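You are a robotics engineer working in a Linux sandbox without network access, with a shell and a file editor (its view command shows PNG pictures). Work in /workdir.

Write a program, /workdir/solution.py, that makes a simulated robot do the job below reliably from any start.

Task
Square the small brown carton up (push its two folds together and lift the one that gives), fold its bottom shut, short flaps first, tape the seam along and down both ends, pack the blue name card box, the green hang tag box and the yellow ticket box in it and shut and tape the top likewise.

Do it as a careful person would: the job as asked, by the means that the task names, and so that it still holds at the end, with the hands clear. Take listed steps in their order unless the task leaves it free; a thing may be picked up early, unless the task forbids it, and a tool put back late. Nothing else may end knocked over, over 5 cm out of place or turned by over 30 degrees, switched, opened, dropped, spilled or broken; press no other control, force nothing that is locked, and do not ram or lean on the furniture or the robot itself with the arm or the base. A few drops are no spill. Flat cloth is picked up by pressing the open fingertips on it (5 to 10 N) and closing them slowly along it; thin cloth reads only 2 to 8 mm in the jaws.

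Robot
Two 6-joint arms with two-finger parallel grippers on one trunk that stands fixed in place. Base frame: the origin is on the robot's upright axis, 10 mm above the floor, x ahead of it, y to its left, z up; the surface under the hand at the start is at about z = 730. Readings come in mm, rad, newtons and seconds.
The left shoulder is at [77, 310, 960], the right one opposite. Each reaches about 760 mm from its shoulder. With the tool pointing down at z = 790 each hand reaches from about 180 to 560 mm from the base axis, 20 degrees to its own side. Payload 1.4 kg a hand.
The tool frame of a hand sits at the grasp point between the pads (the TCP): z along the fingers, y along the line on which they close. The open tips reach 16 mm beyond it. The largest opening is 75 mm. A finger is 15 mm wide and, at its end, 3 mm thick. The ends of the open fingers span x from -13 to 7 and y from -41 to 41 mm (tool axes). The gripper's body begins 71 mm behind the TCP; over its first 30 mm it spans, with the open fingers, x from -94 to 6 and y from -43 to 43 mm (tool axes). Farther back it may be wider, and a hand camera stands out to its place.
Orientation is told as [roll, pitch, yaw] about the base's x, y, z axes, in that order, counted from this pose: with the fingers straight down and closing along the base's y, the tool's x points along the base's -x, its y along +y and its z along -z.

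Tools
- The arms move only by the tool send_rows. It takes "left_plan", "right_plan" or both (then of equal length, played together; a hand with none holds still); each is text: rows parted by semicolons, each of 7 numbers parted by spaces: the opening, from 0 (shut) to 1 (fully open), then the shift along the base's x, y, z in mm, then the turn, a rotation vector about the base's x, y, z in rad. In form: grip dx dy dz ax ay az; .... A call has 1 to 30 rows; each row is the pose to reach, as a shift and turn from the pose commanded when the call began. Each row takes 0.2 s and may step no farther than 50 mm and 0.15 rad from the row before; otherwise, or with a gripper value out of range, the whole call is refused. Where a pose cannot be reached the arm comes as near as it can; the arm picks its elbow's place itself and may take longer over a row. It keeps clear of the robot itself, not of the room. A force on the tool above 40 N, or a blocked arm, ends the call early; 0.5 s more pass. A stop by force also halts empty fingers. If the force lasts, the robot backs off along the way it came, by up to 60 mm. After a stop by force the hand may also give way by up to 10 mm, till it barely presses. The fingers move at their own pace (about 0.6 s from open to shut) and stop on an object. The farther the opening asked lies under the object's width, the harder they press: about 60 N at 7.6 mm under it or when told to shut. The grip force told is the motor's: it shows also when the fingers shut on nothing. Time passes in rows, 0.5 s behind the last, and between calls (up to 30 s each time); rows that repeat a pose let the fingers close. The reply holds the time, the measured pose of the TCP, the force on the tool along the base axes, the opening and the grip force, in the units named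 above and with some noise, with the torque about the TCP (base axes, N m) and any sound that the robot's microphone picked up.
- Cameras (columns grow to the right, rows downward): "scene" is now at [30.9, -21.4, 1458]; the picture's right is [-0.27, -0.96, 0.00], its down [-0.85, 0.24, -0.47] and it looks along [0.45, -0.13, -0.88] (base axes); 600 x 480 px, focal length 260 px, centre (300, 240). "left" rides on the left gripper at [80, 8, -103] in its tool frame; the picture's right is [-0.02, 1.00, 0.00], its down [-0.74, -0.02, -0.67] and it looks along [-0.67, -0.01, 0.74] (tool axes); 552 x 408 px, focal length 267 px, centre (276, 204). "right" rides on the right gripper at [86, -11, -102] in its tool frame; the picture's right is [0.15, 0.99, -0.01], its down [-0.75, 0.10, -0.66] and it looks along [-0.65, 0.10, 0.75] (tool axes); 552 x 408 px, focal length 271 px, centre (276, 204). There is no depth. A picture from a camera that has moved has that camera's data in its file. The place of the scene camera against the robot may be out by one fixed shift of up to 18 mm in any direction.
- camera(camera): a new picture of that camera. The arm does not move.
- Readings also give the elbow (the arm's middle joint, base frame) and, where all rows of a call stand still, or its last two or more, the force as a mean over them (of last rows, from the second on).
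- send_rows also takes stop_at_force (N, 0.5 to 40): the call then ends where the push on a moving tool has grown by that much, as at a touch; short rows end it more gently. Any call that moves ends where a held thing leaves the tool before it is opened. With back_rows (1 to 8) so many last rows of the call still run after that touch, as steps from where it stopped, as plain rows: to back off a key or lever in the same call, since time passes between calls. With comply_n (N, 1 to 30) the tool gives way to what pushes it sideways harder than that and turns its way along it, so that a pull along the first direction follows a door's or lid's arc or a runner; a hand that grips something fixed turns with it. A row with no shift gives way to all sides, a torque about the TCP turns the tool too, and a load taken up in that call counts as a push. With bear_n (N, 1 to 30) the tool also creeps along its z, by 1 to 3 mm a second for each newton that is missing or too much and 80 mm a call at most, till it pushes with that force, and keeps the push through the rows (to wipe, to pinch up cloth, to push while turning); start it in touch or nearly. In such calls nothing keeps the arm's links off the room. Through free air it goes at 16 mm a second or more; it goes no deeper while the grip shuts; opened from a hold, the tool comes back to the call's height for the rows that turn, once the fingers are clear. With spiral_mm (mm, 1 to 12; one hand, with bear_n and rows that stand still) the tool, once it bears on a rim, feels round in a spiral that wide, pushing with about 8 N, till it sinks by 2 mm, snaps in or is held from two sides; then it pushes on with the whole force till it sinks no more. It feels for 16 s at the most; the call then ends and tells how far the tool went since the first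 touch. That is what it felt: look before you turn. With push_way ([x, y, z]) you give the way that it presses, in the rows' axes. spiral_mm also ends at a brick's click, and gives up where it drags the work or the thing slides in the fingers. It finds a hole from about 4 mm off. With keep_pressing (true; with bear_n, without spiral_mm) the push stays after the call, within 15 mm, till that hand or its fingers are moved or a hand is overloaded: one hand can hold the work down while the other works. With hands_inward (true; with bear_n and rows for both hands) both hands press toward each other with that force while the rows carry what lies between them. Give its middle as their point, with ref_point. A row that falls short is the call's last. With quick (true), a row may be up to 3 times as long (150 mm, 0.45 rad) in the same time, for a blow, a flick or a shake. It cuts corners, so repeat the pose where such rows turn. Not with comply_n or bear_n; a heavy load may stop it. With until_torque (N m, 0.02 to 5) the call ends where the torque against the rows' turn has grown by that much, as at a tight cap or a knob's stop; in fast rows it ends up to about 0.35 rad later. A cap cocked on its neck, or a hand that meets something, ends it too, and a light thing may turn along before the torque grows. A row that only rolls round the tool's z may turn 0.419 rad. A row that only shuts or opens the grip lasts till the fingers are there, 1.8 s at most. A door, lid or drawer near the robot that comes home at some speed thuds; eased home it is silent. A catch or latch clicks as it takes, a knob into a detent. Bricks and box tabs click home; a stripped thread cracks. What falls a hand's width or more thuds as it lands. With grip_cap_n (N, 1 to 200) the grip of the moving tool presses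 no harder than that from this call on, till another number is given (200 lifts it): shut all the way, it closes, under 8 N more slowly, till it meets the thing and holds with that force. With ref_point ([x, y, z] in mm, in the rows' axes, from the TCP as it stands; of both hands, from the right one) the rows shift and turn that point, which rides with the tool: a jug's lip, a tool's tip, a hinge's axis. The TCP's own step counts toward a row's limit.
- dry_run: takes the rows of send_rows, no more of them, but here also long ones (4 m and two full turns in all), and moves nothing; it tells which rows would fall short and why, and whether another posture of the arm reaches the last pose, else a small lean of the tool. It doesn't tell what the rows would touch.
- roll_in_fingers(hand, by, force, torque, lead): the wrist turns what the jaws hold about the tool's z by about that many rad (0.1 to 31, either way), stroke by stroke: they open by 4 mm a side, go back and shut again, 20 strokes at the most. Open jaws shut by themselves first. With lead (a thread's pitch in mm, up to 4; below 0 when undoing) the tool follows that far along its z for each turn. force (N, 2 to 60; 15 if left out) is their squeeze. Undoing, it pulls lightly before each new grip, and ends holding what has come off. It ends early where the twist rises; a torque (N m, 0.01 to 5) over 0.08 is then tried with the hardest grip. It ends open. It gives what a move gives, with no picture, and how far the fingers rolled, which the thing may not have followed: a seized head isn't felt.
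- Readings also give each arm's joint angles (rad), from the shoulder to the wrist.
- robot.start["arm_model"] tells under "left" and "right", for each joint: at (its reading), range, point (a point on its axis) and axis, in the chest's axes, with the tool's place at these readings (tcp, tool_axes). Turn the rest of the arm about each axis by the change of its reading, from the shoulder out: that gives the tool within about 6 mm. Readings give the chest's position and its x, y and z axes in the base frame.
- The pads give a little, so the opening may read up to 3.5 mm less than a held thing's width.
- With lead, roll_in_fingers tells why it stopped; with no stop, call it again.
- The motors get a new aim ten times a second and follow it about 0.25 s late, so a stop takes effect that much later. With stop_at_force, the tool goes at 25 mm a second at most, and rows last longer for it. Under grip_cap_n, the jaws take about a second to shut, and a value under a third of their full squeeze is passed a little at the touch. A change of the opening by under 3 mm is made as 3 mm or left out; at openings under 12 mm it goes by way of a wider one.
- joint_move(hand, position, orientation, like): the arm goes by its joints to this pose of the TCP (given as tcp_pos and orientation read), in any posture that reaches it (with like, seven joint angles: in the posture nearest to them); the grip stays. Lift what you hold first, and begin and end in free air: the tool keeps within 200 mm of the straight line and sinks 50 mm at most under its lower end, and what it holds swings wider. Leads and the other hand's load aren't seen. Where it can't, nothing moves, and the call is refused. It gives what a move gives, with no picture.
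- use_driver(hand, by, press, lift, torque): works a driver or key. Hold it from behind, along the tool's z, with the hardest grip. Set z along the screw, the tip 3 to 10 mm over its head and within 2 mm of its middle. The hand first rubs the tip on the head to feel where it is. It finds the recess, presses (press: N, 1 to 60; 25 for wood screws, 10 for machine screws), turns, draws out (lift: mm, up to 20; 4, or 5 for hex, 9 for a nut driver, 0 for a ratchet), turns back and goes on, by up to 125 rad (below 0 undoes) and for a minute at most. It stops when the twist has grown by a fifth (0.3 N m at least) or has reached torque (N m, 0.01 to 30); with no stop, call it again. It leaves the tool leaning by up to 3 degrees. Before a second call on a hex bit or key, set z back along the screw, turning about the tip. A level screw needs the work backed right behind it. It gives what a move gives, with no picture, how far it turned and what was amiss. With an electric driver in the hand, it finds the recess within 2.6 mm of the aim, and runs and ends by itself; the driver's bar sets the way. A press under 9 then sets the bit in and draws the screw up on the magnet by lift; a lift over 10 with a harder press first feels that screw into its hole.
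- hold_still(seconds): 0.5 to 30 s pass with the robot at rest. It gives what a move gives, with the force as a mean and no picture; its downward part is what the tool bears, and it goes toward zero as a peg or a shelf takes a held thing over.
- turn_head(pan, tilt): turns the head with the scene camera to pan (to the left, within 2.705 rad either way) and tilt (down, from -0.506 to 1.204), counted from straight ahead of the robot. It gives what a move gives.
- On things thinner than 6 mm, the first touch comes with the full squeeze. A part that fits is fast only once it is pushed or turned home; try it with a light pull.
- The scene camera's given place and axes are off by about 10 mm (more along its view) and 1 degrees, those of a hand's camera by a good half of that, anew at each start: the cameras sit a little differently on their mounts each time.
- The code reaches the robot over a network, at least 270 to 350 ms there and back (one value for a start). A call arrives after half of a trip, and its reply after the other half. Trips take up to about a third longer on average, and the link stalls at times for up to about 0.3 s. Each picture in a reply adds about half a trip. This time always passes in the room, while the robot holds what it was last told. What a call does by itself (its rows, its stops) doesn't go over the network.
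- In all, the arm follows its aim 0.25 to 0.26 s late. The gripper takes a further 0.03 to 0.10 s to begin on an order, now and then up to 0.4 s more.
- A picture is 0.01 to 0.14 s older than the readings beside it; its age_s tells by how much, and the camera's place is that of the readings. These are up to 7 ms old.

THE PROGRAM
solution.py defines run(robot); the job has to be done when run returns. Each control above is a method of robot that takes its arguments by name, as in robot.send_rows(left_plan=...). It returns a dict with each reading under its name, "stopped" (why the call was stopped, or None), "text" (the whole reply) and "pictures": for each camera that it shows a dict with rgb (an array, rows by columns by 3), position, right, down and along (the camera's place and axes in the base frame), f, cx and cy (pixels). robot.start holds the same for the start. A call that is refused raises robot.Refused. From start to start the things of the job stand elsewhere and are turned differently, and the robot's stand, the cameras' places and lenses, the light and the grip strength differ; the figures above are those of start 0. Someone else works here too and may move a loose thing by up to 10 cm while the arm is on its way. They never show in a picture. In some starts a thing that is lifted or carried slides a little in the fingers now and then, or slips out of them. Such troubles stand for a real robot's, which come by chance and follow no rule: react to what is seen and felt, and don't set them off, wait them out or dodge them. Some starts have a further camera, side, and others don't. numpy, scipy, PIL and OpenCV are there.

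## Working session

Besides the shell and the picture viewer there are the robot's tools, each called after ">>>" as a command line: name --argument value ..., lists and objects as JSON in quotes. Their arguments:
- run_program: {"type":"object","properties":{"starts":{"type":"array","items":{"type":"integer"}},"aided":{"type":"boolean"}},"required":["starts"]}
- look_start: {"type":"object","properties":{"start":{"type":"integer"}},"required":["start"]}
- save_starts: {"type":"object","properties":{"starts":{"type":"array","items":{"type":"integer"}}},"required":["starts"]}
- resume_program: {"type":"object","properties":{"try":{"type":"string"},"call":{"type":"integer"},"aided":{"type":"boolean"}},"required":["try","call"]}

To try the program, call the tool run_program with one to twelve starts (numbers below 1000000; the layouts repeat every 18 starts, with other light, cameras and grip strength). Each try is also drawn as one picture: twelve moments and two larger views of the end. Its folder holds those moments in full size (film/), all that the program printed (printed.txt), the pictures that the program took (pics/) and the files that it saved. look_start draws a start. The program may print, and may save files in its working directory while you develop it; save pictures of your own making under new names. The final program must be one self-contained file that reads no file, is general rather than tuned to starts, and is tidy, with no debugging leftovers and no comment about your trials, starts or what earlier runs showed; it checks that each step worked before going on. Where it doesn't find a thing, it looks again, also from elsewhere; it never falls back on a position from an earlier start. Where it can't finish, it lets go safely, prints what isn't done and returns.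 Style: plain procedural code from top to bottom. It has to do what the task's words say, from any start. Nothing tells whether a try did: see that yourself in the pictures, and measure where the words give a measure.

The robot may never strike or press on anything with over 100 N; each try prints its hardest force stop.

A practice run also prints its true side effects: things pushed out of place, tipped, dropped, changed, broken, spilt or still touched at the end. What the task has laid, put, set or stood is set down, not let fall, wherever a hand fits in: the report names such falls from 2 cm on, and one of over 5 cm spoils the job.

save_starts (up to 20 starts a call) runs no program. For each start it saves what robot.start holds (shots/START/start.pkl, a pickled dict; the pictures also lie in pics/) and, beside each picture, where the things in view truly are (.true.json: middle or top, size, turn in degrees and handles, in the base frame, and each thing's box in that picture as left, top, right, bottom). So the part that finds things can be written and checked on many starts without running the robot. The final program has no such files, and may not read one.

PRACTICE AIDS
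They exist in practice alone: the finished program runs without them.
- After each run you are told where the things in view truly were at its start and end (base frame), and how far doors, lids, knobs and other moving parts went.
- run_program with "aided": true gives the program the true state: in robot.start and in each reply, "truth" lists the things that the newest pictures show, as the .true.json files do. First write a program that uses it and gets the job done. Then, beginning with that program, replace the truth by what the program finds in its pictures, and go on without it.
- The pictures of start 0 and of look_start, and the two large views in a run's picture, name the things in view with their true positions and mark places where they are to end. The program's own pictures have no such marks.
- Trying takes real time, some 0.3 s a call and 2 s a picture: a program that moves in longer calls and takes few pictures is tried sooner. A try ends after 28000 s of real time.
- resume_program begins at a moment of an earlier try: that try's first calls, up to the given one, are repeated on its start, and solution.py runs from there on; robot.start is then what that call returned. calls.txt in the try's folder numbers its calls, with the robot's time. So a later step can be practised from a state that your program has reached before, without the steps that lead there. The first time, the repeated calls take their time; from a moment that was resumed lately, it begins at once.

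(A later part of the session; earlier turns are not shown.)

View /workdir/dev/m1.png

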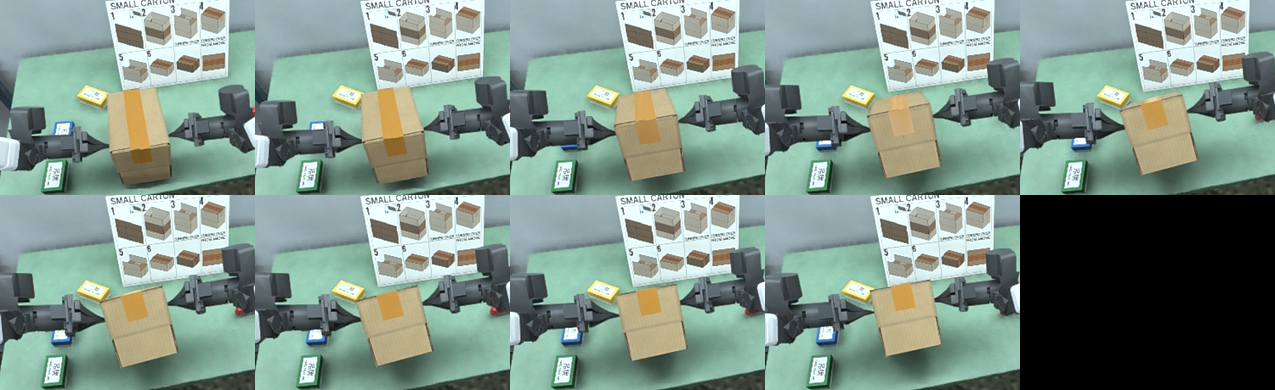

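```bash
cd /workdir && ls && wc -l src/*.py && cat dev/e42.py && cat src/g_turn.py
```

```text
dev
pics
runs
shots
solution.py
src
start0
  325 src/a_motion.py
  247 src/b_room.py
  463 src/c_sight.py
  125 src/d_survey.py
  115 src/e_boxes.py
  152 src/f_square.py
  121 src/g_turn.py
  188 src/h_fold.py
  282 src/i_tape.py
   61 src/j_pack.py
   32 src/k_places.py
   26 src/m_run.py
 2137 total
def cr(hand, spot, part, up=0, gap=0, force=0, first=65, sweep=0, cam=0, toe_k=.3, off=45):
    ahead, angle, tipped = heading((1 - part) * wrap(spot.yaw, np.pi)), (first + sweep * part) * DEG, part*np.pi/2
    inward = SIDE[hand] * cross(ahead, Z)
    toe, camera = (np.cos(a) * ahead - np.sin(a) * Z for a in (angle, angle + cam * DEG))
    h=(113+off)*np.sin(tipped)+110*np.cos(tipped)
    return aim(spot.place - off*(1-part)*ahead + (S.table + h + up) * Z - (WIDTH / 2 + BOARD + gap) * inward, tool_axes(inward + toe_k * toe, camera), 0, force*(inward+0.05*Z))
def rel(): return ' '.join(I(where(h))+I(where(h)-S.arm[h].goal.place)+I(felt(h)) for h in HANDS)
def main(robot):
    carton=S.carton
    def go(step, *stages): move(step, **{hand: [cr(hand, carton, *stage) for stage in stages] for hand in HANDS})
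    travel(**{hand: cr(hand, carton, 0, 20, 30, 0) for hand in HANDS})
    go(10, (0, 0, 14, 0)); settle(*HANDS, within=3)
    go(4, (0, 0, 0, 0), (0, 0, 0, 7))
    for part, up in ((0.1, 0), (0.2, 0), (0.35, 0),(0.5, 0), (0.62,4),(0.7, 12),(0.85,15),(1,15),(1,-4)):
        go(8, (part, up, 0, 7))
        pic('scene'); w=truth('small brown carton back wall'); angles(str(part)+rel()+(I(w['centre']) if w else ''))

# ---------------------------------------------------------------- standing the carton up and turning it over

FLAP_GRIP, CRADLING_FORCE = 25, 7


def facing(direction):
    """The number of the carton's wall that faces this way."""
    return int(np.argmin([wall.R[:, 1] @ direction for wall in panels(S.carton)[::3]]))


def with_flaps(carton, end, ks, angle):
    flaps = carton.flaps.copy()
    flaps[end, ks] = angle * DEG
    return carton_with(carton, flaps=flaps)


def stands_at(spot, within=1.0):
    return (np.linalg.norm(S.carton.place - spot.place) < 22 * within
            and abs(wrap(S.carton.yaw - spot.yaw, np.pi)) < 7 * DEG * within)


def pinch(flap, inward, slant):
    """A hand holding a flap by its faces, the fingers slanting along it."""
    out, inward = flap.R[:, 2], inward * flap.R[:, 0]
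    return aim(flap.middle + 14 * out - 15 * inward + 4 * Z,
               tool_axes(np.sin(slant * DEG) * inward - np.cos(slant * DEG) * out, -inward), point=NONE)


def holds_flap(hand):
    return S.now[hand + "_width"] > 1.5


def ways_to_carry(spot, stance, tips):
    """Each way to stand the carton at the spot by one flap: the hand, the carton's stages and the hand's goals."""
    carton, end = S.carton, BOTTOM if stance[2, 2] > 0 else TOP
    tipping = turn_vector(stance @ carton.stance.T)
    least = wrap(spot.yaw - carton.yaw - np.pi / 4, np.pi) + np.pi / 4
    hands = HANDS[::-1] if np.allclose(carton.stance, LYING) else HANDS
    far_first = sorted((0, 2), key=lambda k: panels(carton)[3 * k].R[:, 1] @ [1, 0.5, 0])
    for swing, hand, k in product((least, least - np.pi), hands, [facing(Z)] if tips else far_first):
        stages = [with_flaps(carton_with(carton, place=carton.place + part * (spot.place - carton.place),
                                         yaw=carton.yaw + part * swing, stance=turn(part * tipping) @ carton.stance),
                             end, k, np.interp(part, [0, 0.4, 1], [-24, 0, 6]) if tips else carton.flaps[end, k] / DEG)
                  for part in np.linspace(0, 1, 9)]
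        flaps = [panels(stage)[3 * k + 1 + end] for stage in stages]
        inward = np.sign(flaps[0].R[:, 0] @ [0.5, -SIDE[hand], 0])
        for way, slant in product((inward, -inward), (35, 25, 15, 45)):
            path = [pinch(flap, way, slant) for flap in flaps]
            before = changed(path[0], (48 if slant < 40 else 60) * flaps[0].R[:, 2] - 14 * tips * Z, opening=50 + 25 * tips)
            yield hand, stages, [before, *path]


def carry_carton(spot, stance):
    """Takes the carton by a flap and stands it at the spot with that flap up."""
    carton, solids = S.carton, obstacles("carton")
    tips = not np.allclose(carton.stance, stance)
    hand, stages, (before, *path) = max(ways_to_carry(spot, stance, tips),
                                        key=lambda way: min(12, ease(way[0], way[2], solids)))
    travel(**{hand: before})
    settle(hand, within=3)
    move(10, **{hand: changed(path[0], -14 * tips * Z, opening=before.opening)})
    move(options=dict(grip_cap_n=FLAP_GRIP),
         **{hand: [changed(path[0], -down * tips * Z) for down in (12, 9, 6, 3, 0, 0, 0)]})
    carried = (holds_flap(hand)
               and move(20 if tips else 12, **{hand: [changed(goal, (25 if tips else 6) * Z) for goal in path[1:]]})
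               and move(8, **{hand: changed(path[-1], -4 * Z)}))
    loose = open_fingers(hand, 40 if carried else OPEN)
    move(15, **{hand: changed(loose, -60 * loose.R[:, 2] if carried else loose.R @ before.R.T @ (before.place - path[0].place))})
    guesses = [carton_with(carton, place=stage.place, yaw=stage.yaw, stance=landed)
               for stage in (stages[-1:] if carried else stages[::-4]) for landed in (stance, carton.stance)[:1 + tips]]
    keep_carton(guesses[0])
    locate_carton([*guesses, carton], shear=0.15 if np.allclose(carton.stance, LYING) else 0.04)


def cradling(hand, spot, first, part, up=0, gap=0, force=0):
    """A hand pressing on a long wall of the carton at this spot, when it has been tipped by a part of a right angle."""
    ahead, angle = heading((1 - part) * wrap(spot.yaw, np.pi)), (first + 90 * part) * DEG
    inward, toe = SIDE[hand] * cross(ahead, Z), np.cos(angle) * ahead - np.sin(angle) * Z
    return aim(spot.place + (S.table + FLAP + LONG_HALF + up) * Z - (WIDTH / 2 + BOARD + gap) * inward,
               tool_axes(inward + 0.33 * toe, toe), 50 * (hand == "right"), force * (inward + 0.06 * Z))


def tipping_margin(spot, first):
    return min(reach_margin(hand, [cradling(hand, spot, first, part, gap=30) for part in (0, 1)]) for hand in HANDS)


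def tip_on_end():
    """The hands take the carton by its long walls and stand it on its far end. Three points of touch keep it from swinging."""
    carton, end = S.carton, carton_with(S.carton, yaw=0.0, stance=ON_END)
    first = max(range(25, 51, 5), key=partial(tipping_margin, carton))

    def go(step, *stages):
        move(step, **{hand: [cradling(hand, carton, first, *stage) for stage in stages] for hand in HANDS})

    travel(**{hand: cradling(hand, carton, first, 0, 20, 30, 0) for hand in HANDS})
    go(10, (0, 0, 14, 0))
    settle(*HANDS, within=3)
    go(4, (0, 0, 0, 0), (0, 0, 0, CRADLING_FORCE))
    for part, up in ((0, 15), (0.1, 42), (0.3, 66), (0.5, 72), (0.7, 62), (0.9, 38), (1, 15)):
        go(10, (part, up, 0, CRADLING_FORCE))
        settle(*HANDS, within=4, rounds=2)
    go(5, (1, -6, 0, CRADLING_FORCE), (1, -6, 0, 0), (1, 0, 30, 0))
    keep_carton(end)
    locate_carton([end, carton, carton_with(end, stance=TOP_UP)], shear=0.03)


def bring_carton(spot, stance, within=1.0):
    """Gets the carton, however it stands now, to stand at the spot with the wanted end up."""
    for attempt in range(8):
        if np.allclose(S.carton.stance, stance) and stands_at(spot, within + attempt / 8):
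            return
        if S.carton.stance[2, 2] * stance[2, 2] > -0.5:
            carry_carton(spot, stance)
        elif np.allclose(stance, BOTTOM_UP):
            break
        elif stands_at(S.taping[BOTTOM], 2):
            tip_on_end()
        else:
            raise Failed("the carton stands where it cannot be turned over")
    raise Failed("the carton does not come to stand as it should")
```

```bash
cd /workdir && cat src/a_motion.py && cat dev/b.sh && cat dev/dbg.py | head -150
```

```text
import re
from contextlib import suppress
from functools import partial
from itertools import product
from types import SimpleNamespace as Record

import cv2
import numpy as np
from scipy import ndimage
from scipy.optimize import least_squares
from scipy.spatial.transform import Rotation

# Lengths are in mm, angles in rad and forces in N, in the robot's base frame.
HANDS = ("left", "right")
SIDE = {"left": 1, "right": -1}
X, Y, Z = np.eye(3)
NONE = np.zeros(3)
DEG = np.pi / 180

S = Record()  # the robot, its last readings and what is known of the room


class Failed(Exception):
    """A step did not work and could not be put right."""


# ---------------------------------------------------------------- geometry

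def unit(v):
    return np.asarray(v, float) / np.linalg.norm(v)


def cross(a, b):
    return np.array([a[1] * b[2] - a[2] * b[1], a[2] * b[0] - a[0] * b[2], a[0] * b[1] - a[1] * b[0]])


def turn(vector):
    return cv2.Rodrigues(np.asarray(vector, float))[0]


def turn_vector(R):
    return Rotation.from_matrix(R).as_rotvec()


def heading(angle):
    return np.array([np.cos(angle), np.sin(angle), 0.0])


def bearing(v):
    return np.arctan2(v[1], v[0])


def wrap(angle, period=2 * np.pi):
    return (angle + period / 2) % period - period / 2


def tool_axes(along, camera_side):
    """Tool orientation with the fingers along one direction and the camera toward another."""
    z = unit(along)
    x = unit(camera_side - z * (camera_side @ z))
    return np.column_stack([x, cross(z, x), z])


# ---------------------------------------------------------------- the arms
# Joints: azimuth, shoulder, elbow, wrist pitch, wrist side lean, roll.

LOW = np.array([-2.58, -1.535, 0.30, -1.535, -1.535, -2.059])
HIGH = np.array([2.58, 2.059, 3.054, 1.535, 1.535, 2.059])
STIFFNESS = np.array([80, 80, 80, 10, 10, 10]) * 1000.0
GEAR_GIVE = np.array([0.04, 0.04, 0.04, 0.4, 0.4, 0.4]) * DEG / 1000
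FRICTION = np.array([3.7, 3.7, 3.7, 7.5, 7, 6]) / 1000
LOAD_FRICTION = np.array([0, 1.2, 1.2, 1.5, 5, 0]) / 1e6
UPPER_ARM, FOREARM, FOREARM_BEND = 264.0, np.hypot(245, 60), np.arctan2(60, 245)
TOOL_DOWN = np.diag([-1.0, 1.0, -1.0])
TIP = np.array([0.0, 0.0, 16.0])
OPEN = 75.0


def chain(hand, q):
    """TCP, tool axes, and each joint's place and axis."""
    ahead, left = heading(q[0]), heading(q[0] + np.pi / 2)
    root = np.array([60.0, 300.0 * SIDE[hand], 960.0])
    shoulder = root + 20 * ahead
    elbow = shoulder + UPPER_ARM * (np.sin(q[1]) * ahead + np.cos(q[1]) * Z)
    slope = q[1] + q[2] - FOREARM_BEND
    wrist = elbow + FOREARM * (np.sin(slope) * ahead + np.cos(slope) * Z)
    pitch = q[1] + q[2] + q[3]
    link = np.sin(pitch) * ahead + np.cos(pitch) * Z
    under = np.cos(pitch) * ahead - np.sin(pitch) * Z
    knuckle = wrist + 74 * link
    z = np.cos(q[4]) * link + np.sin(q[4]) * left
    x = np.cos(q[5]) * under + np.sin(q[5]) * cross(z, under)
    return (knuckle + 166.2 * z + 44 * x, np.column_stack([x, cross(z, x), z]),
            np.array([root, shoulder, elbow, wrist, knuckle, knuckle]), np.array([Z, left, left, left, -under, z]))


def joints_for(hand, p, R):
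    """The one posture that gives this pose. Beyond reach, the elbow angle comes out below its range."""
    z = R[:, 2]
    w = p - 166.2 * z - 44 * R[:, 0] - [60, 300 * SIDE[hand], 960]
    azimuth = bearing(w)
    ahead, left = heading(azimuth), heading(azimuth + np.pi / 2)
    pitch = wrap(np.arctan2(-z[2], z @ ahead) - 1) + 1
    r, v = w @ ahead - 20 - 74 * np.cos(pitch), w[2] + 74 * np.sin(pitch)
    d = np.clip(np.hypot(r, v), 30, UPPER_ARM + FOREARM - 0.01)
    shoulder = np.arctan2(r, v) - np.arccos((UPPER_ARM ** 2 + d * d - FOREARM ** 2) / (2 * UPPER_ARM * d))
    elbow = np.pi + FOREARM_BEND - np.arccos((UPPER_ARM ** 2 + FOREARM ** 2 - d * d) / (2 * UPPER_ARM * FOREARM))
    under = -np.sin(pitch) * ahead - np.cos(pitch) * Z
    return np.array([azimuth, shoulder, elbow - max(0, np.hypot(r, v) - d) / 100, pitch + np.pi / 2 - shoulder - elbow,
                     np.arcsin(np.clip(z @ left, -1, 1)), np.arctan2(cross(under, R[:, 0]) @ z, under @ R[:, 0])])


def joint_margin(q):
    """The least angle to a joint's limit; 2 mm left to stretch count as a degree."""
    return min(np.minimum(q - LOW, HIGH - q).min(), 0.56 * (q[2] - FOREARM_BEND) ** 2)


def torques(links, force, place):
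    return np.einsum("ij,ij->i", links[3], np.cross(place - links[2], force))


def own_weight(links):
    p, R, at, _ = links
    masses = ((2, 14.4, (at[1] + at[2]) / 2), (3, 9.6, (at[2] + at[3]) / 2), (4, 4.6, 0.2 * at[3] + 0.8 * at[4]),
              (6, 10.3, at[5] + 63 * R[:, 2]))
    return sum(torques(links, -weight * Z, place) * (np.arange(6) < count) for count, weight, place in masses)


def load_torques(hand, links):
    weight, place = S.arm[hand].load
    return torques(links, -weight * Z, links[0] + links[1] @ place)


def reading_error(hand, q):
    """What the true joint angles have over those that are read."""
    links = chain(hand, q)
    return S.arm[hand].offset + GEAR_GIVE * (own_weight(links) + load_torques(hand, links))


def read_pose(hand):
    return (np.array(S.now[hand + "_tcp_pos"], float),
            Rotation.from_euler("xyz", S.now[hand + "_orientation"]).as_matrix() @ TOOL_DOWN)


def read_joints(hand):
    return joints_for(hand, *read_pose(hand))


def true_pose(hand, q=None):
    q = read_joints(hand) if q is None else q
    p, R = chain(hand, q + reading_error(hand, q))[:2]
    return p + S.arm[hand].shift, R


def where(hand, point=TIP):
    p, R = true_pose(hand)
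    return p + R @ point


def aim(place, R, opening=0.0, push=NONE, point=TIP):
    """A goal for a hand: its point (tool axes) at this place, pushing with this force; opening in mm."""
    return Record(place=np.array(place, float), R=R, opening=opening, push=np.array(push, float), point=point)


def changed(goal, shift=NONE, **values):
    return Record(**{**vars(goal), "place": goal.place + shift, **values})


def posture(hand, goal):
    return joints_for(hand, goal.place - goal.R @ goal.point - S.arm[hand].shift, goal.R)


def reach_margin(hand, goals):
    return min(joint_margin(posture(hand, goal) - S.arm[hand].offset) for goal in goals)


def command_for(hand, goal):
    """The pose to command so that the soft joints come to rest at the goal and push as it says."""
    arm = S.arm[hand]
    q = posture(hand, goal)
    links = chain(hand, q)
    q = q - reading_error(hand, q)
    arm.sense = np.clip(arm.sense + (q - arm.wanted) / 0.003, -1, 1)
    arm.wanted = q
    effort = torques(links, goal.push, goal.place) - load_torques(hand, links)
    friction = FRICTION + LOAD_FRICTION * np.abs(effort - own_weight(links))
    q = q + effort / STIFFNESS + friction * arm.sense + arm.trim
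    return chain(hand, np.clip(q, LOW + 0.01, HIGH - 0.01))[:2]


def rows_for(paths):
    """For each row, every hand's opening and commanded pose; a step that is too long for one row is divided."""
    rows, last = [], {hand: S.arm[hand].command for hand in paths}
    for goals in zip(*paths.values()):
        commands = {hand: command_for(hand, goal) for hand, goal in zip(paths, goals)}
        steps = {hand: (p - last[hand][0], turn_vector(R @ last[hand][1].T)) for hand, (p, R) in commands.items()}
        count = 1 + int(max(max(np.linalg.norm(shift) / 49, np.linalg.norm(angle) / 0.145) for shift, angle in steps.values()))
        for part in np.arange(1, count + 1) / count:
            rows.append({hand: (goal.opening, last[hand][0] + part * steps[hand][0], turn(part * steps[hand][1]) @ last[hand][1])
                         for hand, goal in zip(paths, goals)})
        last = commands
    return rows


def play(paths, **options):
    """Sends each hand through its goals, one a row. Tells whether all rows were played."""
    rows = rows_for(paths)
    for first in range(0, len(rows), 30):
        plans, before = {}, {hand: (0, *S.arm[hand].command) for hand in paths}
        for hand, (_, p0, R0) in before.items():
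            part = [row[hand] for row in rows[first:first + 30]]
            plans[hand + "_plan"] = ";".join(" ".join("%.5f" % v for v in (opening / OPEN, *(p - p0), *turn_vector(R @ R0.T)))
                                             for opening, p, R in part)
            S.arm[hand].command = part[-1][1:]
        S.now = S.robot.send_rows(**plans, **options)
        S.heard += "".join(line for line in S.now["text"].splitlines() if line.startswith("heard"))
        short = dict(re.findall(r"(left|right) hand out of reach.*?row (\d+)", S.now["text"]))
        if S.now["stopped"] or short:
            for hand, path in paths.items():
                take_stock(hand, path[-1])
                if not S.now["stopped"]:
                    reached = min(map(int, short.values())) - (hand in short)
                    S.arm[hand].command, S.arm[hand].unsure = [before, *rows[first:]][reached][hand][1:], True
            return False
    for hand, path in paths.items():
        S.arm[hand].goal = path[-1]
    return True


def relax(hand):
    """Commands the arm to where it stands. After a row that fell short, its commanded pose is only roughly known."""
    pose = read_pose(hand)
    with suppress(S.robot.Refused):
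        S.now = S.robot.joint_move(hand=hand, position=list(S.now[hand + "_tcp_pos"]),
                                   orientation=list(S.now[hand + "_orientation"]), like=list(S.now[hand + "_joint angles"]))
        S.arm[hand].command, S.arm[hand].unsure = pose, False


def take_stock(hand, goal):
    """Notes that the arm is commanded to where it stands, as at the start and after a stop."""
    arm = S.arm[hand]
    arm.command, arm.wanted, arm.sense = read_pose(hand), read_joints(hand), np.zeros(6)
    arm.goal = aim(where(hand, goal.point), true_pose(hand)[1], goal.opening, point=goal.point)


def between(hand, a, b, part, by_joints):
    if by_joints:
        p, R = chain(hand, (1 - part) * posture(hand, a) + part * posture(hand, b))[:2]
        place = p + S.arm[hand].shift + R @ b.point
    else:
        place = (1 - part) * (a.place + a.R @ (b.point - a.point)) + part * b.place
        R = turn(part * turn_vector(b.R @ a.R.T)) @ a.R
    return aim(place, R, b.opening, (1 - part) * a.push + part * b.push, b.point)


def rows_needed(hand, a, b, step, by_joints):
    """So many rows keep each step within step mm, and its turn and change of force in proportion."""
    goals = [between(hand, a, b, part, by_joints) for part in np.linspace(0, 1, 5)]
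    need = 0
    for g, h in zip(goals, goals[1:]):
        shift = max(np.linalg.norm(h.place - g.place), np.linalg.norm(h.place - g.place - (h.R - g.R) @ b.point))
        angle = np.linalg.norm(turn_vector(h.R @ g.R.T))
        wrist = np.abs((posture(hand, h) - posture(hand, g))[3:] * [250, 180, 60]).max()
        need = max(need, max(shift / step, wrist / step, angle / 0.09) + np.linalg.norm(h.push - g.push) / 2.5)
    return max(1, int(np.ceil(4 * need)))


def move(step=30, by_joints=False, options=None, **goals):
    """Moves one hand, or both in step, through a goal or a list of goals."""
    goals = {hand: goal if isinstance(goal, list) else [goal] for hand, goal in goals.items()}
    paths = {hand: [] for hand in goals}
    last = {hand: S.arm[hand].goal for hand in goals}
    for hand in goals if by_joints else ():
        S.arm[hand].trim = np.zeros(6)
    for stage in zip(*goals.values()):
        stage = dict(zip(goals, stage))
        count = max(rows_needed(hand, last[hand], stage[hand], step, by_joints) for hand in stage)
        for hand in stage:
            paths[hand] += [between(hand, last[hand], stage[hand], (i + 1) / count, by_joints) for i in range(count)]
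        last = stage
    return play(paths, **(options or {}))


def open_fingers(hand, opening):
    goal = changed(S.arm[hand].goal, opening=opening, push=NONE)
    play({hand: [goal] * 3})
    return goal


def back_off(*hands, up=60):
    """The hands stop pushing and rise from where they are."""
    here = {hand: changed(S.arm[hand].goal, place=where(hand, S.arm[hand].goal.point), push=NONE) for hand in hands}
    move(12, **{hand: [goal, changed(goal, up * Z)] for hand, goal in here.items()})


def miss(hand):
    """How far the hand is from its goal, not counting the direction in which it presses on something."""
    goal = S.arm[hand].goal
    error = goal.place - where(hand, goal.point)
    return np.linalg.norm(error - goal.push * (error @ goal.push) / (goal.push @ goal.push + 1e-9))


def settle(*hands, within=1.5, rounds=3):
    """Trims the commands till the readings agree with the goals, and leaves a push as it is."""
    for _ in range(rounds):
        off = [hand for hand in hands if miss(hand) > within]
        if not off:
            return
        for hand in off:
            arm = S.arm[hand]
            error = arm.wanted - read_joints(hand)
            pressing = torques(chain(hand, arm.wanted), arm.goal.push, arm.goal.place)
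            error -= pressing / STIFFNESS * (pressing @ error) / (pressing @ (pressing / STIFFNESS) + 1e-9)
            arm.trim = np.clip(arm.trim + 0.6 * error, -0.05, 0.05)
            arm.sense = np.where(np.abs(error) > 0.002, 0.5 * (arm.sense + np.sign(error)), arm.sense)
        play({hand: [S.arm[hand].goal] for hand in off})


def wake(robot):
    S.robot, S.now, S.heard = robot, robot.start, ""
    S.arm = {hand: Record(offset=np.zeros(6), shift=NONE, trim=np.zeros(6), load=(0.0, NONE), carried=np.zeros((0, 4)),
                          unsure=False) for hand in HANDS}
    for hand in HANDS:
        take_stock(hand, aim(NONE, TOOL_DOWN, min(OPEN, S.now[hand + "_width"])))

#!/bin/bash
# usage: b.sh eN [state.pkl]  -> solution.py (experiment build)
cd /workdir
cat src/[a-y]_*.py dev/dbg.py > solution.py
if [ -n "$2" ]; then python3 -c "
import zlib,base64,pickle
b=open('$2','rb').read(); print('BLOB=',base64.b64encode(zlib.compress(b)))
import sys; sys.stderr.write('resume at call %d\n'%pickle.loads(b)['calls'])" >> solution.py; fi
cat dev/$1.py >> solution.py
python3 -m py_compile solution.py && rm -rf __pycache__

# ---- debug layer (development only)
import builtins, pickle, copy, sys, time as _time
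np.set_printoptions(precision=2,suppress=True,linewidth=200)
_f=open('out.txt','w'); VERB=[0]; CALLS=[0]
def print(*a): builtins.print(*a,file=_f,flush=True)
def I(v): return '['+' '.join('%.0f'%x for x in np.ravel(v))+']'
class Spy:
    def __init__(s,r): s.r=r; s.start=r.start; s.Refused=r.Refused; s.truth=r.start.get('truth')
    def __getattr__(s,n):
        def f(**k):
            try: o=getattr(s.r,n)(**k)
            except s.Refused as e: print('REFUSED',n,e); raise
            finally: CALLS[0]+=1
            s.truth=o.get('truth',s.truth)
            if n=='joint_move': print('RELAX',CALLS[0],k['hand'],caller())
            return o
        return f
def caller():
    f=sys._getframe(2); o=[]
    while f and len(o)<2:
        if f.f_code.co_name not in('move','play','<module>','g','<genexpr>','relax','go'): o.append(f.f_code.co_name)
        f=f.f_back
    return '<'.join(o)
def things():
    T=S.robot.truth; return (T['things'] if isinstance(T,dict) else T) or []
def truth(name):
    for t in things():
        if t['name']==name: return t
def pic(c): return S.robot.camera(camera=c)['pictures'][c]
def state():
    o=[]
    for t in things():
        n=t['name']
        if 'now' in t and 'carton' in n:
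            if abs(t['now'])>1.5 and n[-4:]=='flap' and not (abs(t['now']-90)<1.5 and 'bottom' in n and S.carton.taped): o.append(''.join(w[0] for w in n.split()[3:5])+'=%.0f'%t['now'])
            elif n.endswith('back wall'): o.append('sh=%.0f'%(180-t['now']))
            elif n.endswith('left wall'): o.append('sh=%.0f'%t['now'])
        elif n=='small brown carton': o.append('C%s y%.0f t%.0f'%(I(t['centre']),t['yaw'],t['tilt']))
    return ' '.join(sorted(set(o)))
def angles(tag='',*cams):
    for c in cams if S.robot.truth else (): pic(c)
    print('##',CALLS[0],tag,state())
def hook(name,after=None,before=None):
    f=globals()[name]
    def g(*a,**k):
        if before: before(*a,**k)
        r=f(*a,**k)
        if after: after(r,*a,**k)
        return r
    globals()[name]=g
def _(ok,paths,**o):
    ex=[l for l in S.last_text.split('\n') if not l.startswith(('left_','right_','time_s','chest','head','left joints','right joints')) and 'stops so far' not in l and l.strip('heard: ip,')]
    if not ok or ex: print('NOTE',CALLS[0],caller(),[x.replace('approached as far as the arm can','').replace('the commanded pose is now the measured one','').replace('(the readings are from after the stop)','') for x in ex],*[I(joints_for(h,*S.arm[h].command)/DEG) for h in paths if not ok])
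    for h,p in paths.items():
        g=p[-1]; m=[np.minimum(q-LOW,HIGH-q) for q in (posture(h,x)-S.arm[h].offset for x in p)]; m=np.min(m,0)
        if m.min()<0.01: print('LIMIT',CALLS[0],caller(),h,I(m/DEG))
        if VERB[0]: print('  ',CALLS[0],h[0],I(g.place),'err',(where(h,g.point)-g.place).round(1),'F',I(felt(h)))
hook('play',_)
def save(tag):
    pickle.dump({k:v for k,v in vars(S).items() if k not in('robot',)}|{'calls':CALLS[0]},open('state_%s.pkl'%tag,'wb'))
def restore(robot,blob):
    import base64,zlib
    d=pickle.loads(zlib.decompress(base64.b64decode(blob))); CALLS[0]=d.pop('calls'); vars(S).update(d); S.robot=robot; S.heard=""
    vars(S).setdefault('gun_moved',False); [vars(a).setdefault('unsure',False) for a in S.arm.values()]
    if isinstance(getattr(S,'taping',0),Record): S.taping.swivel=0; S.taping=[S.taping,choose_taping_place(98)]
def steps(first=None,last=99):
    for i,(n,f) in list(enumerate(STEPS))[getattr(S,'step',0) if first is None else first:last+1]:
        S.step=i; save('%02d'%i); print('STEP',i,n,'call',CALLS[0],'t',S.now['time_s'],'cpu %.0f'%_time.process_time()); f()
    S.step=i+1; save('%02d'%S.step); print('DONE','call',CALLS[0],'t',S.now['time_s'])
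def run(robot):
    import traceback
    robot=Spy(robot); _s=robot.send_rows
    def send_rows(**k): o=_s(**k); S.last_text=o['text']; return o
    robot.send_rows=send_rows
    try:
        if 'BLOB' in globals(): restore(robot,BLOB)
        else: wake(robot)
        main(robot)
    except Exception as e:
        print('FAILED',CALLS[0],repr(e),'<'.join('%s:%d'%(x.name,x.lineno) for x in traceback.extract_tb(e.__traceback__)[::-1] if x.name!='g')); save('crash')
        for c in ('scene','left','right'): pic(c)
        angles('crash '+' '.join(LINE))
_easiest=easiest
def easiest(hand,plans,*t):
    plans=list(plans); p=_easiest(hand,plans,*t); e=ease(hand,p,obstacles(*t))
    if e<8: print('   easiest',caller(),hand,'%.0f'%e)
    return p
def snap(tag,v,c):
    im=cv2.resize(v.rgb.astype(np.uint8),None,fx=2,fy=2,interpolation=cv2.INTER_CUBIC)
    for s in panels(c):
        for p in project(v,corners(s)): cv2.circle(im,tuple(np.round(p*2+.5).astype(int)),1,(255,0,0),-1)
    x,y=(2*project(v,c.place+(S.table+100)*Z)).astype(int)
    cv2.imwrite('see_%03d_%s.png'%(CALLS[0],tag),im[max(0,y-170):y+170,max(0,x-220):x+220,::-1])
SEEN={}
hook('look',lambda v,n: SEEN.__setitem__(n,v))
def stance_name(c): return [n for n in ('LYING','BOTTOM_UP','ON_END','TOP_UP') if np.allclose(globals()[n],c.stance)]
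def _(c,*a,**k):
    print('SEE',CALLS[0],*stance_name(c),I(c.place[:2]),'yaw %.0f sh %.0f'%(c.yaw/DEG,c.shear/DEG),'%.2f'%refit_carton([SEEN['scene']],c,radii=(2,))[1],I(c.flaps[upper_end()]/DEG) if 'flaps' in k else '','|',state()); snap('c',SEEN['scene'],c)
hook('locate_carton',_)
hook('inspect_carton',lambda v,h: print('INSPECT',I(S.carton.place[:2]),I(carton_values(S.carton)[2:]/DEG),'|',state(),inside()))
def inside():
    c=truth('small brown carton inside')
    if not c: return ''
    a=heading(wrap(c['yaw']*DEG+np.pi/2,np.pi)); A=np.c_[a,cross(Z,a),Z]; o=np.array(c.get('centre',c.get('top')))
    return ' '.join('%s%s y%.0f t%.0f'%(n[0],I((t['centre']-o)@A),wrap(t['yaw']-c['yaw'],180),t['tilt']) for n in BOX_COLOURS for t in [truth(n)] if t and n not in S.things)
SHARE=[0]
hook('fit',lambda r,*a,**k: SHARE.__setitem__(0,r[1]))
def _(ok,v,n,rough):
    t=truth(n); k=S.things.get(n); p,y=(S.gun[:2],S.gun[2]) if ok and n=='tape gun' else (k[0].middle[:2],bearing(k[0].R[:,0])) if ok else (rough[:2],rough[2])
    t=t or truth('red '+n)
    if v.name!='scene' or not ok: print('  meas',CALLS[0],v.name[0],n.split()[0],'ok' if ok else 'NO','%.2f'%SHARE[0],I(p),'%.0f'%(y/DEG),*(['off',I(p-t['centre'][:2]),'%.0f'%wrap(y/DEG-t['yaw'],180),'t%.0f'%t['tilt']] if t else []))
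hook('measure',_)
hook('calibrate',lambda r,*a: print('CAL %.2f'%r,'table %.1f'%S.table,*[I(S.arm[h].offset/DEG*10)+I(S.arm[h].shift) for h in HANDS]))
hook('choose_taping_place',lambda s,h: print('T',I(s.place[:2]),I([s.yaw/DEG,s.swivel/DEG])))
hook('drag_box',before=lambda n,s: print('DRAG',CALLS[0],n,I(S.things[n][0].middle[:2]),I(s.middle[:2])))
hook('take_box',lambda r,n,g: print('TAKE',CALLS[0],n.split()[0],r,S.now['left_width']))
hook('pick_gun',lambda r,g: (print('GUN',CALLS[0],g,S.now['right_width']),save('gun%d'%S.step)))
hook('seen_inside',lambda r,v,n: print('INSIDE',n,r))
for _n in ('search','spread_long_flaps','tip_on_end','raise_fold','carry_carton','bend_long_flap'): hook(_n,before=lambda *a,n=_n: print(n.upper(),CALLS[0]))
def _(r,paths,**k): angles('pushed %s %s'%(r,' '.join(I(where(h,S.arm[h].goal.point)-S.arm[h].goal.place)+I(felt(h)) for h in paths)),'scene')
hook('push_through',_)
hook('hold_long_flaps',lambda r: save('held%d'%S.step))
def felt(hand):
    """force that the tip exerts, from joint deflection (friction not removed)"""
    q=read_joints(hand); L=chain(hand,q); tau=(joints_for(hand,*S.arm[hand].command)-q)*STIFFNESS; p=L[0]+L[1]@S.arm[hand].goal.point
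    J=np.array([torques(L,e,p) for e in np.eye(3)]).T; w=1/((FRICTION+LOAD_FRICTION*np.abs(own_weight(L)))*STIFFNESS)
    return np.linalg.lstsq(J*w[:,None],tau*w,rcond=None)[0]
def gun_slip():
    t=truth('red tape gun'); p,R=true_pose('right')
    return I((t['centre']-(p+R@(S.held.roller-S.held.axes@ROLLER)))) if t else ''
LINE=[]
def rep(tag):
    A=np.column_stack([S.seam.way,cross(Z,S.seam.way),Z]); o=S.carton.place+(S.table+SEAM_HEIGHT[upper_end()])*Z
    LINE.append(tag+','.join('%.0f'%x for x in ((where('right',S.held.roller)-o)@A)[::2])+S.heard.replace('heard: ','').replace(', ','').replace('rip','R').replace('snap','S'))
def flush(tag): print('  '+tag,CALLS[0],' '.join(LINE),'|',state(),gun_slip()); LINE.clear()
hook('roll',lambda r,*t,**k: k.get('force',6)>0 and rep('f' if k.get('force',6)<3 else ''))
hook('cut_tape',lambda r,t: flush('cut'))
hook('land',lambda r,*a: flush('land %s'%r)); hook('tape_top',lambda r,*a: flush('top'))
hook('shut_and_tape',lambda r: S.robot.truth and ends()); STEPS=[(n,globals().get(getattr(f,'__name__',''),f)) for n,f in STEPS]
def ends():
    c=S.carton; u=heading(wrap(c.yaw,np.pi)); h=165 if upper_end()==BOTTOM else 98; ims=[]
    for sgn in (1,-1):
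        t=c.place+sgn*113*u+(S.table+h-20)*Z; solids=obstacles(); oa=laden_at('right')
        def goal(v): 
            R=chain('left',[-0.5,0,np.pi/2,*v[:3]])[1]; d=unit(R@S.camera['left'].axes@[v[3],v[4],1]); return aim(t-v[5]*d,R,OPEN,point=S.camera['left'].place),d
        def score(v):
            g,d=goal(v); q=posture('left',g); return min(0,joint_margin(q)-0.1)*10+min(0,clearance('left',q,OPEN,solids,oa)-25)/10-sgn*d@u+min(0,-d[2]-0.5)*2
        v=best_by_trial(score,[0,-1.4,-2,-.8,-.6,130],[2.6,1.4,2,.8,-.1,260]); g,d=goal(v); print(d,score(v))
        travel(left=goal_at('left',posture('left',g),OPEN)); w=look('left'); side=cross(Z,u)
```

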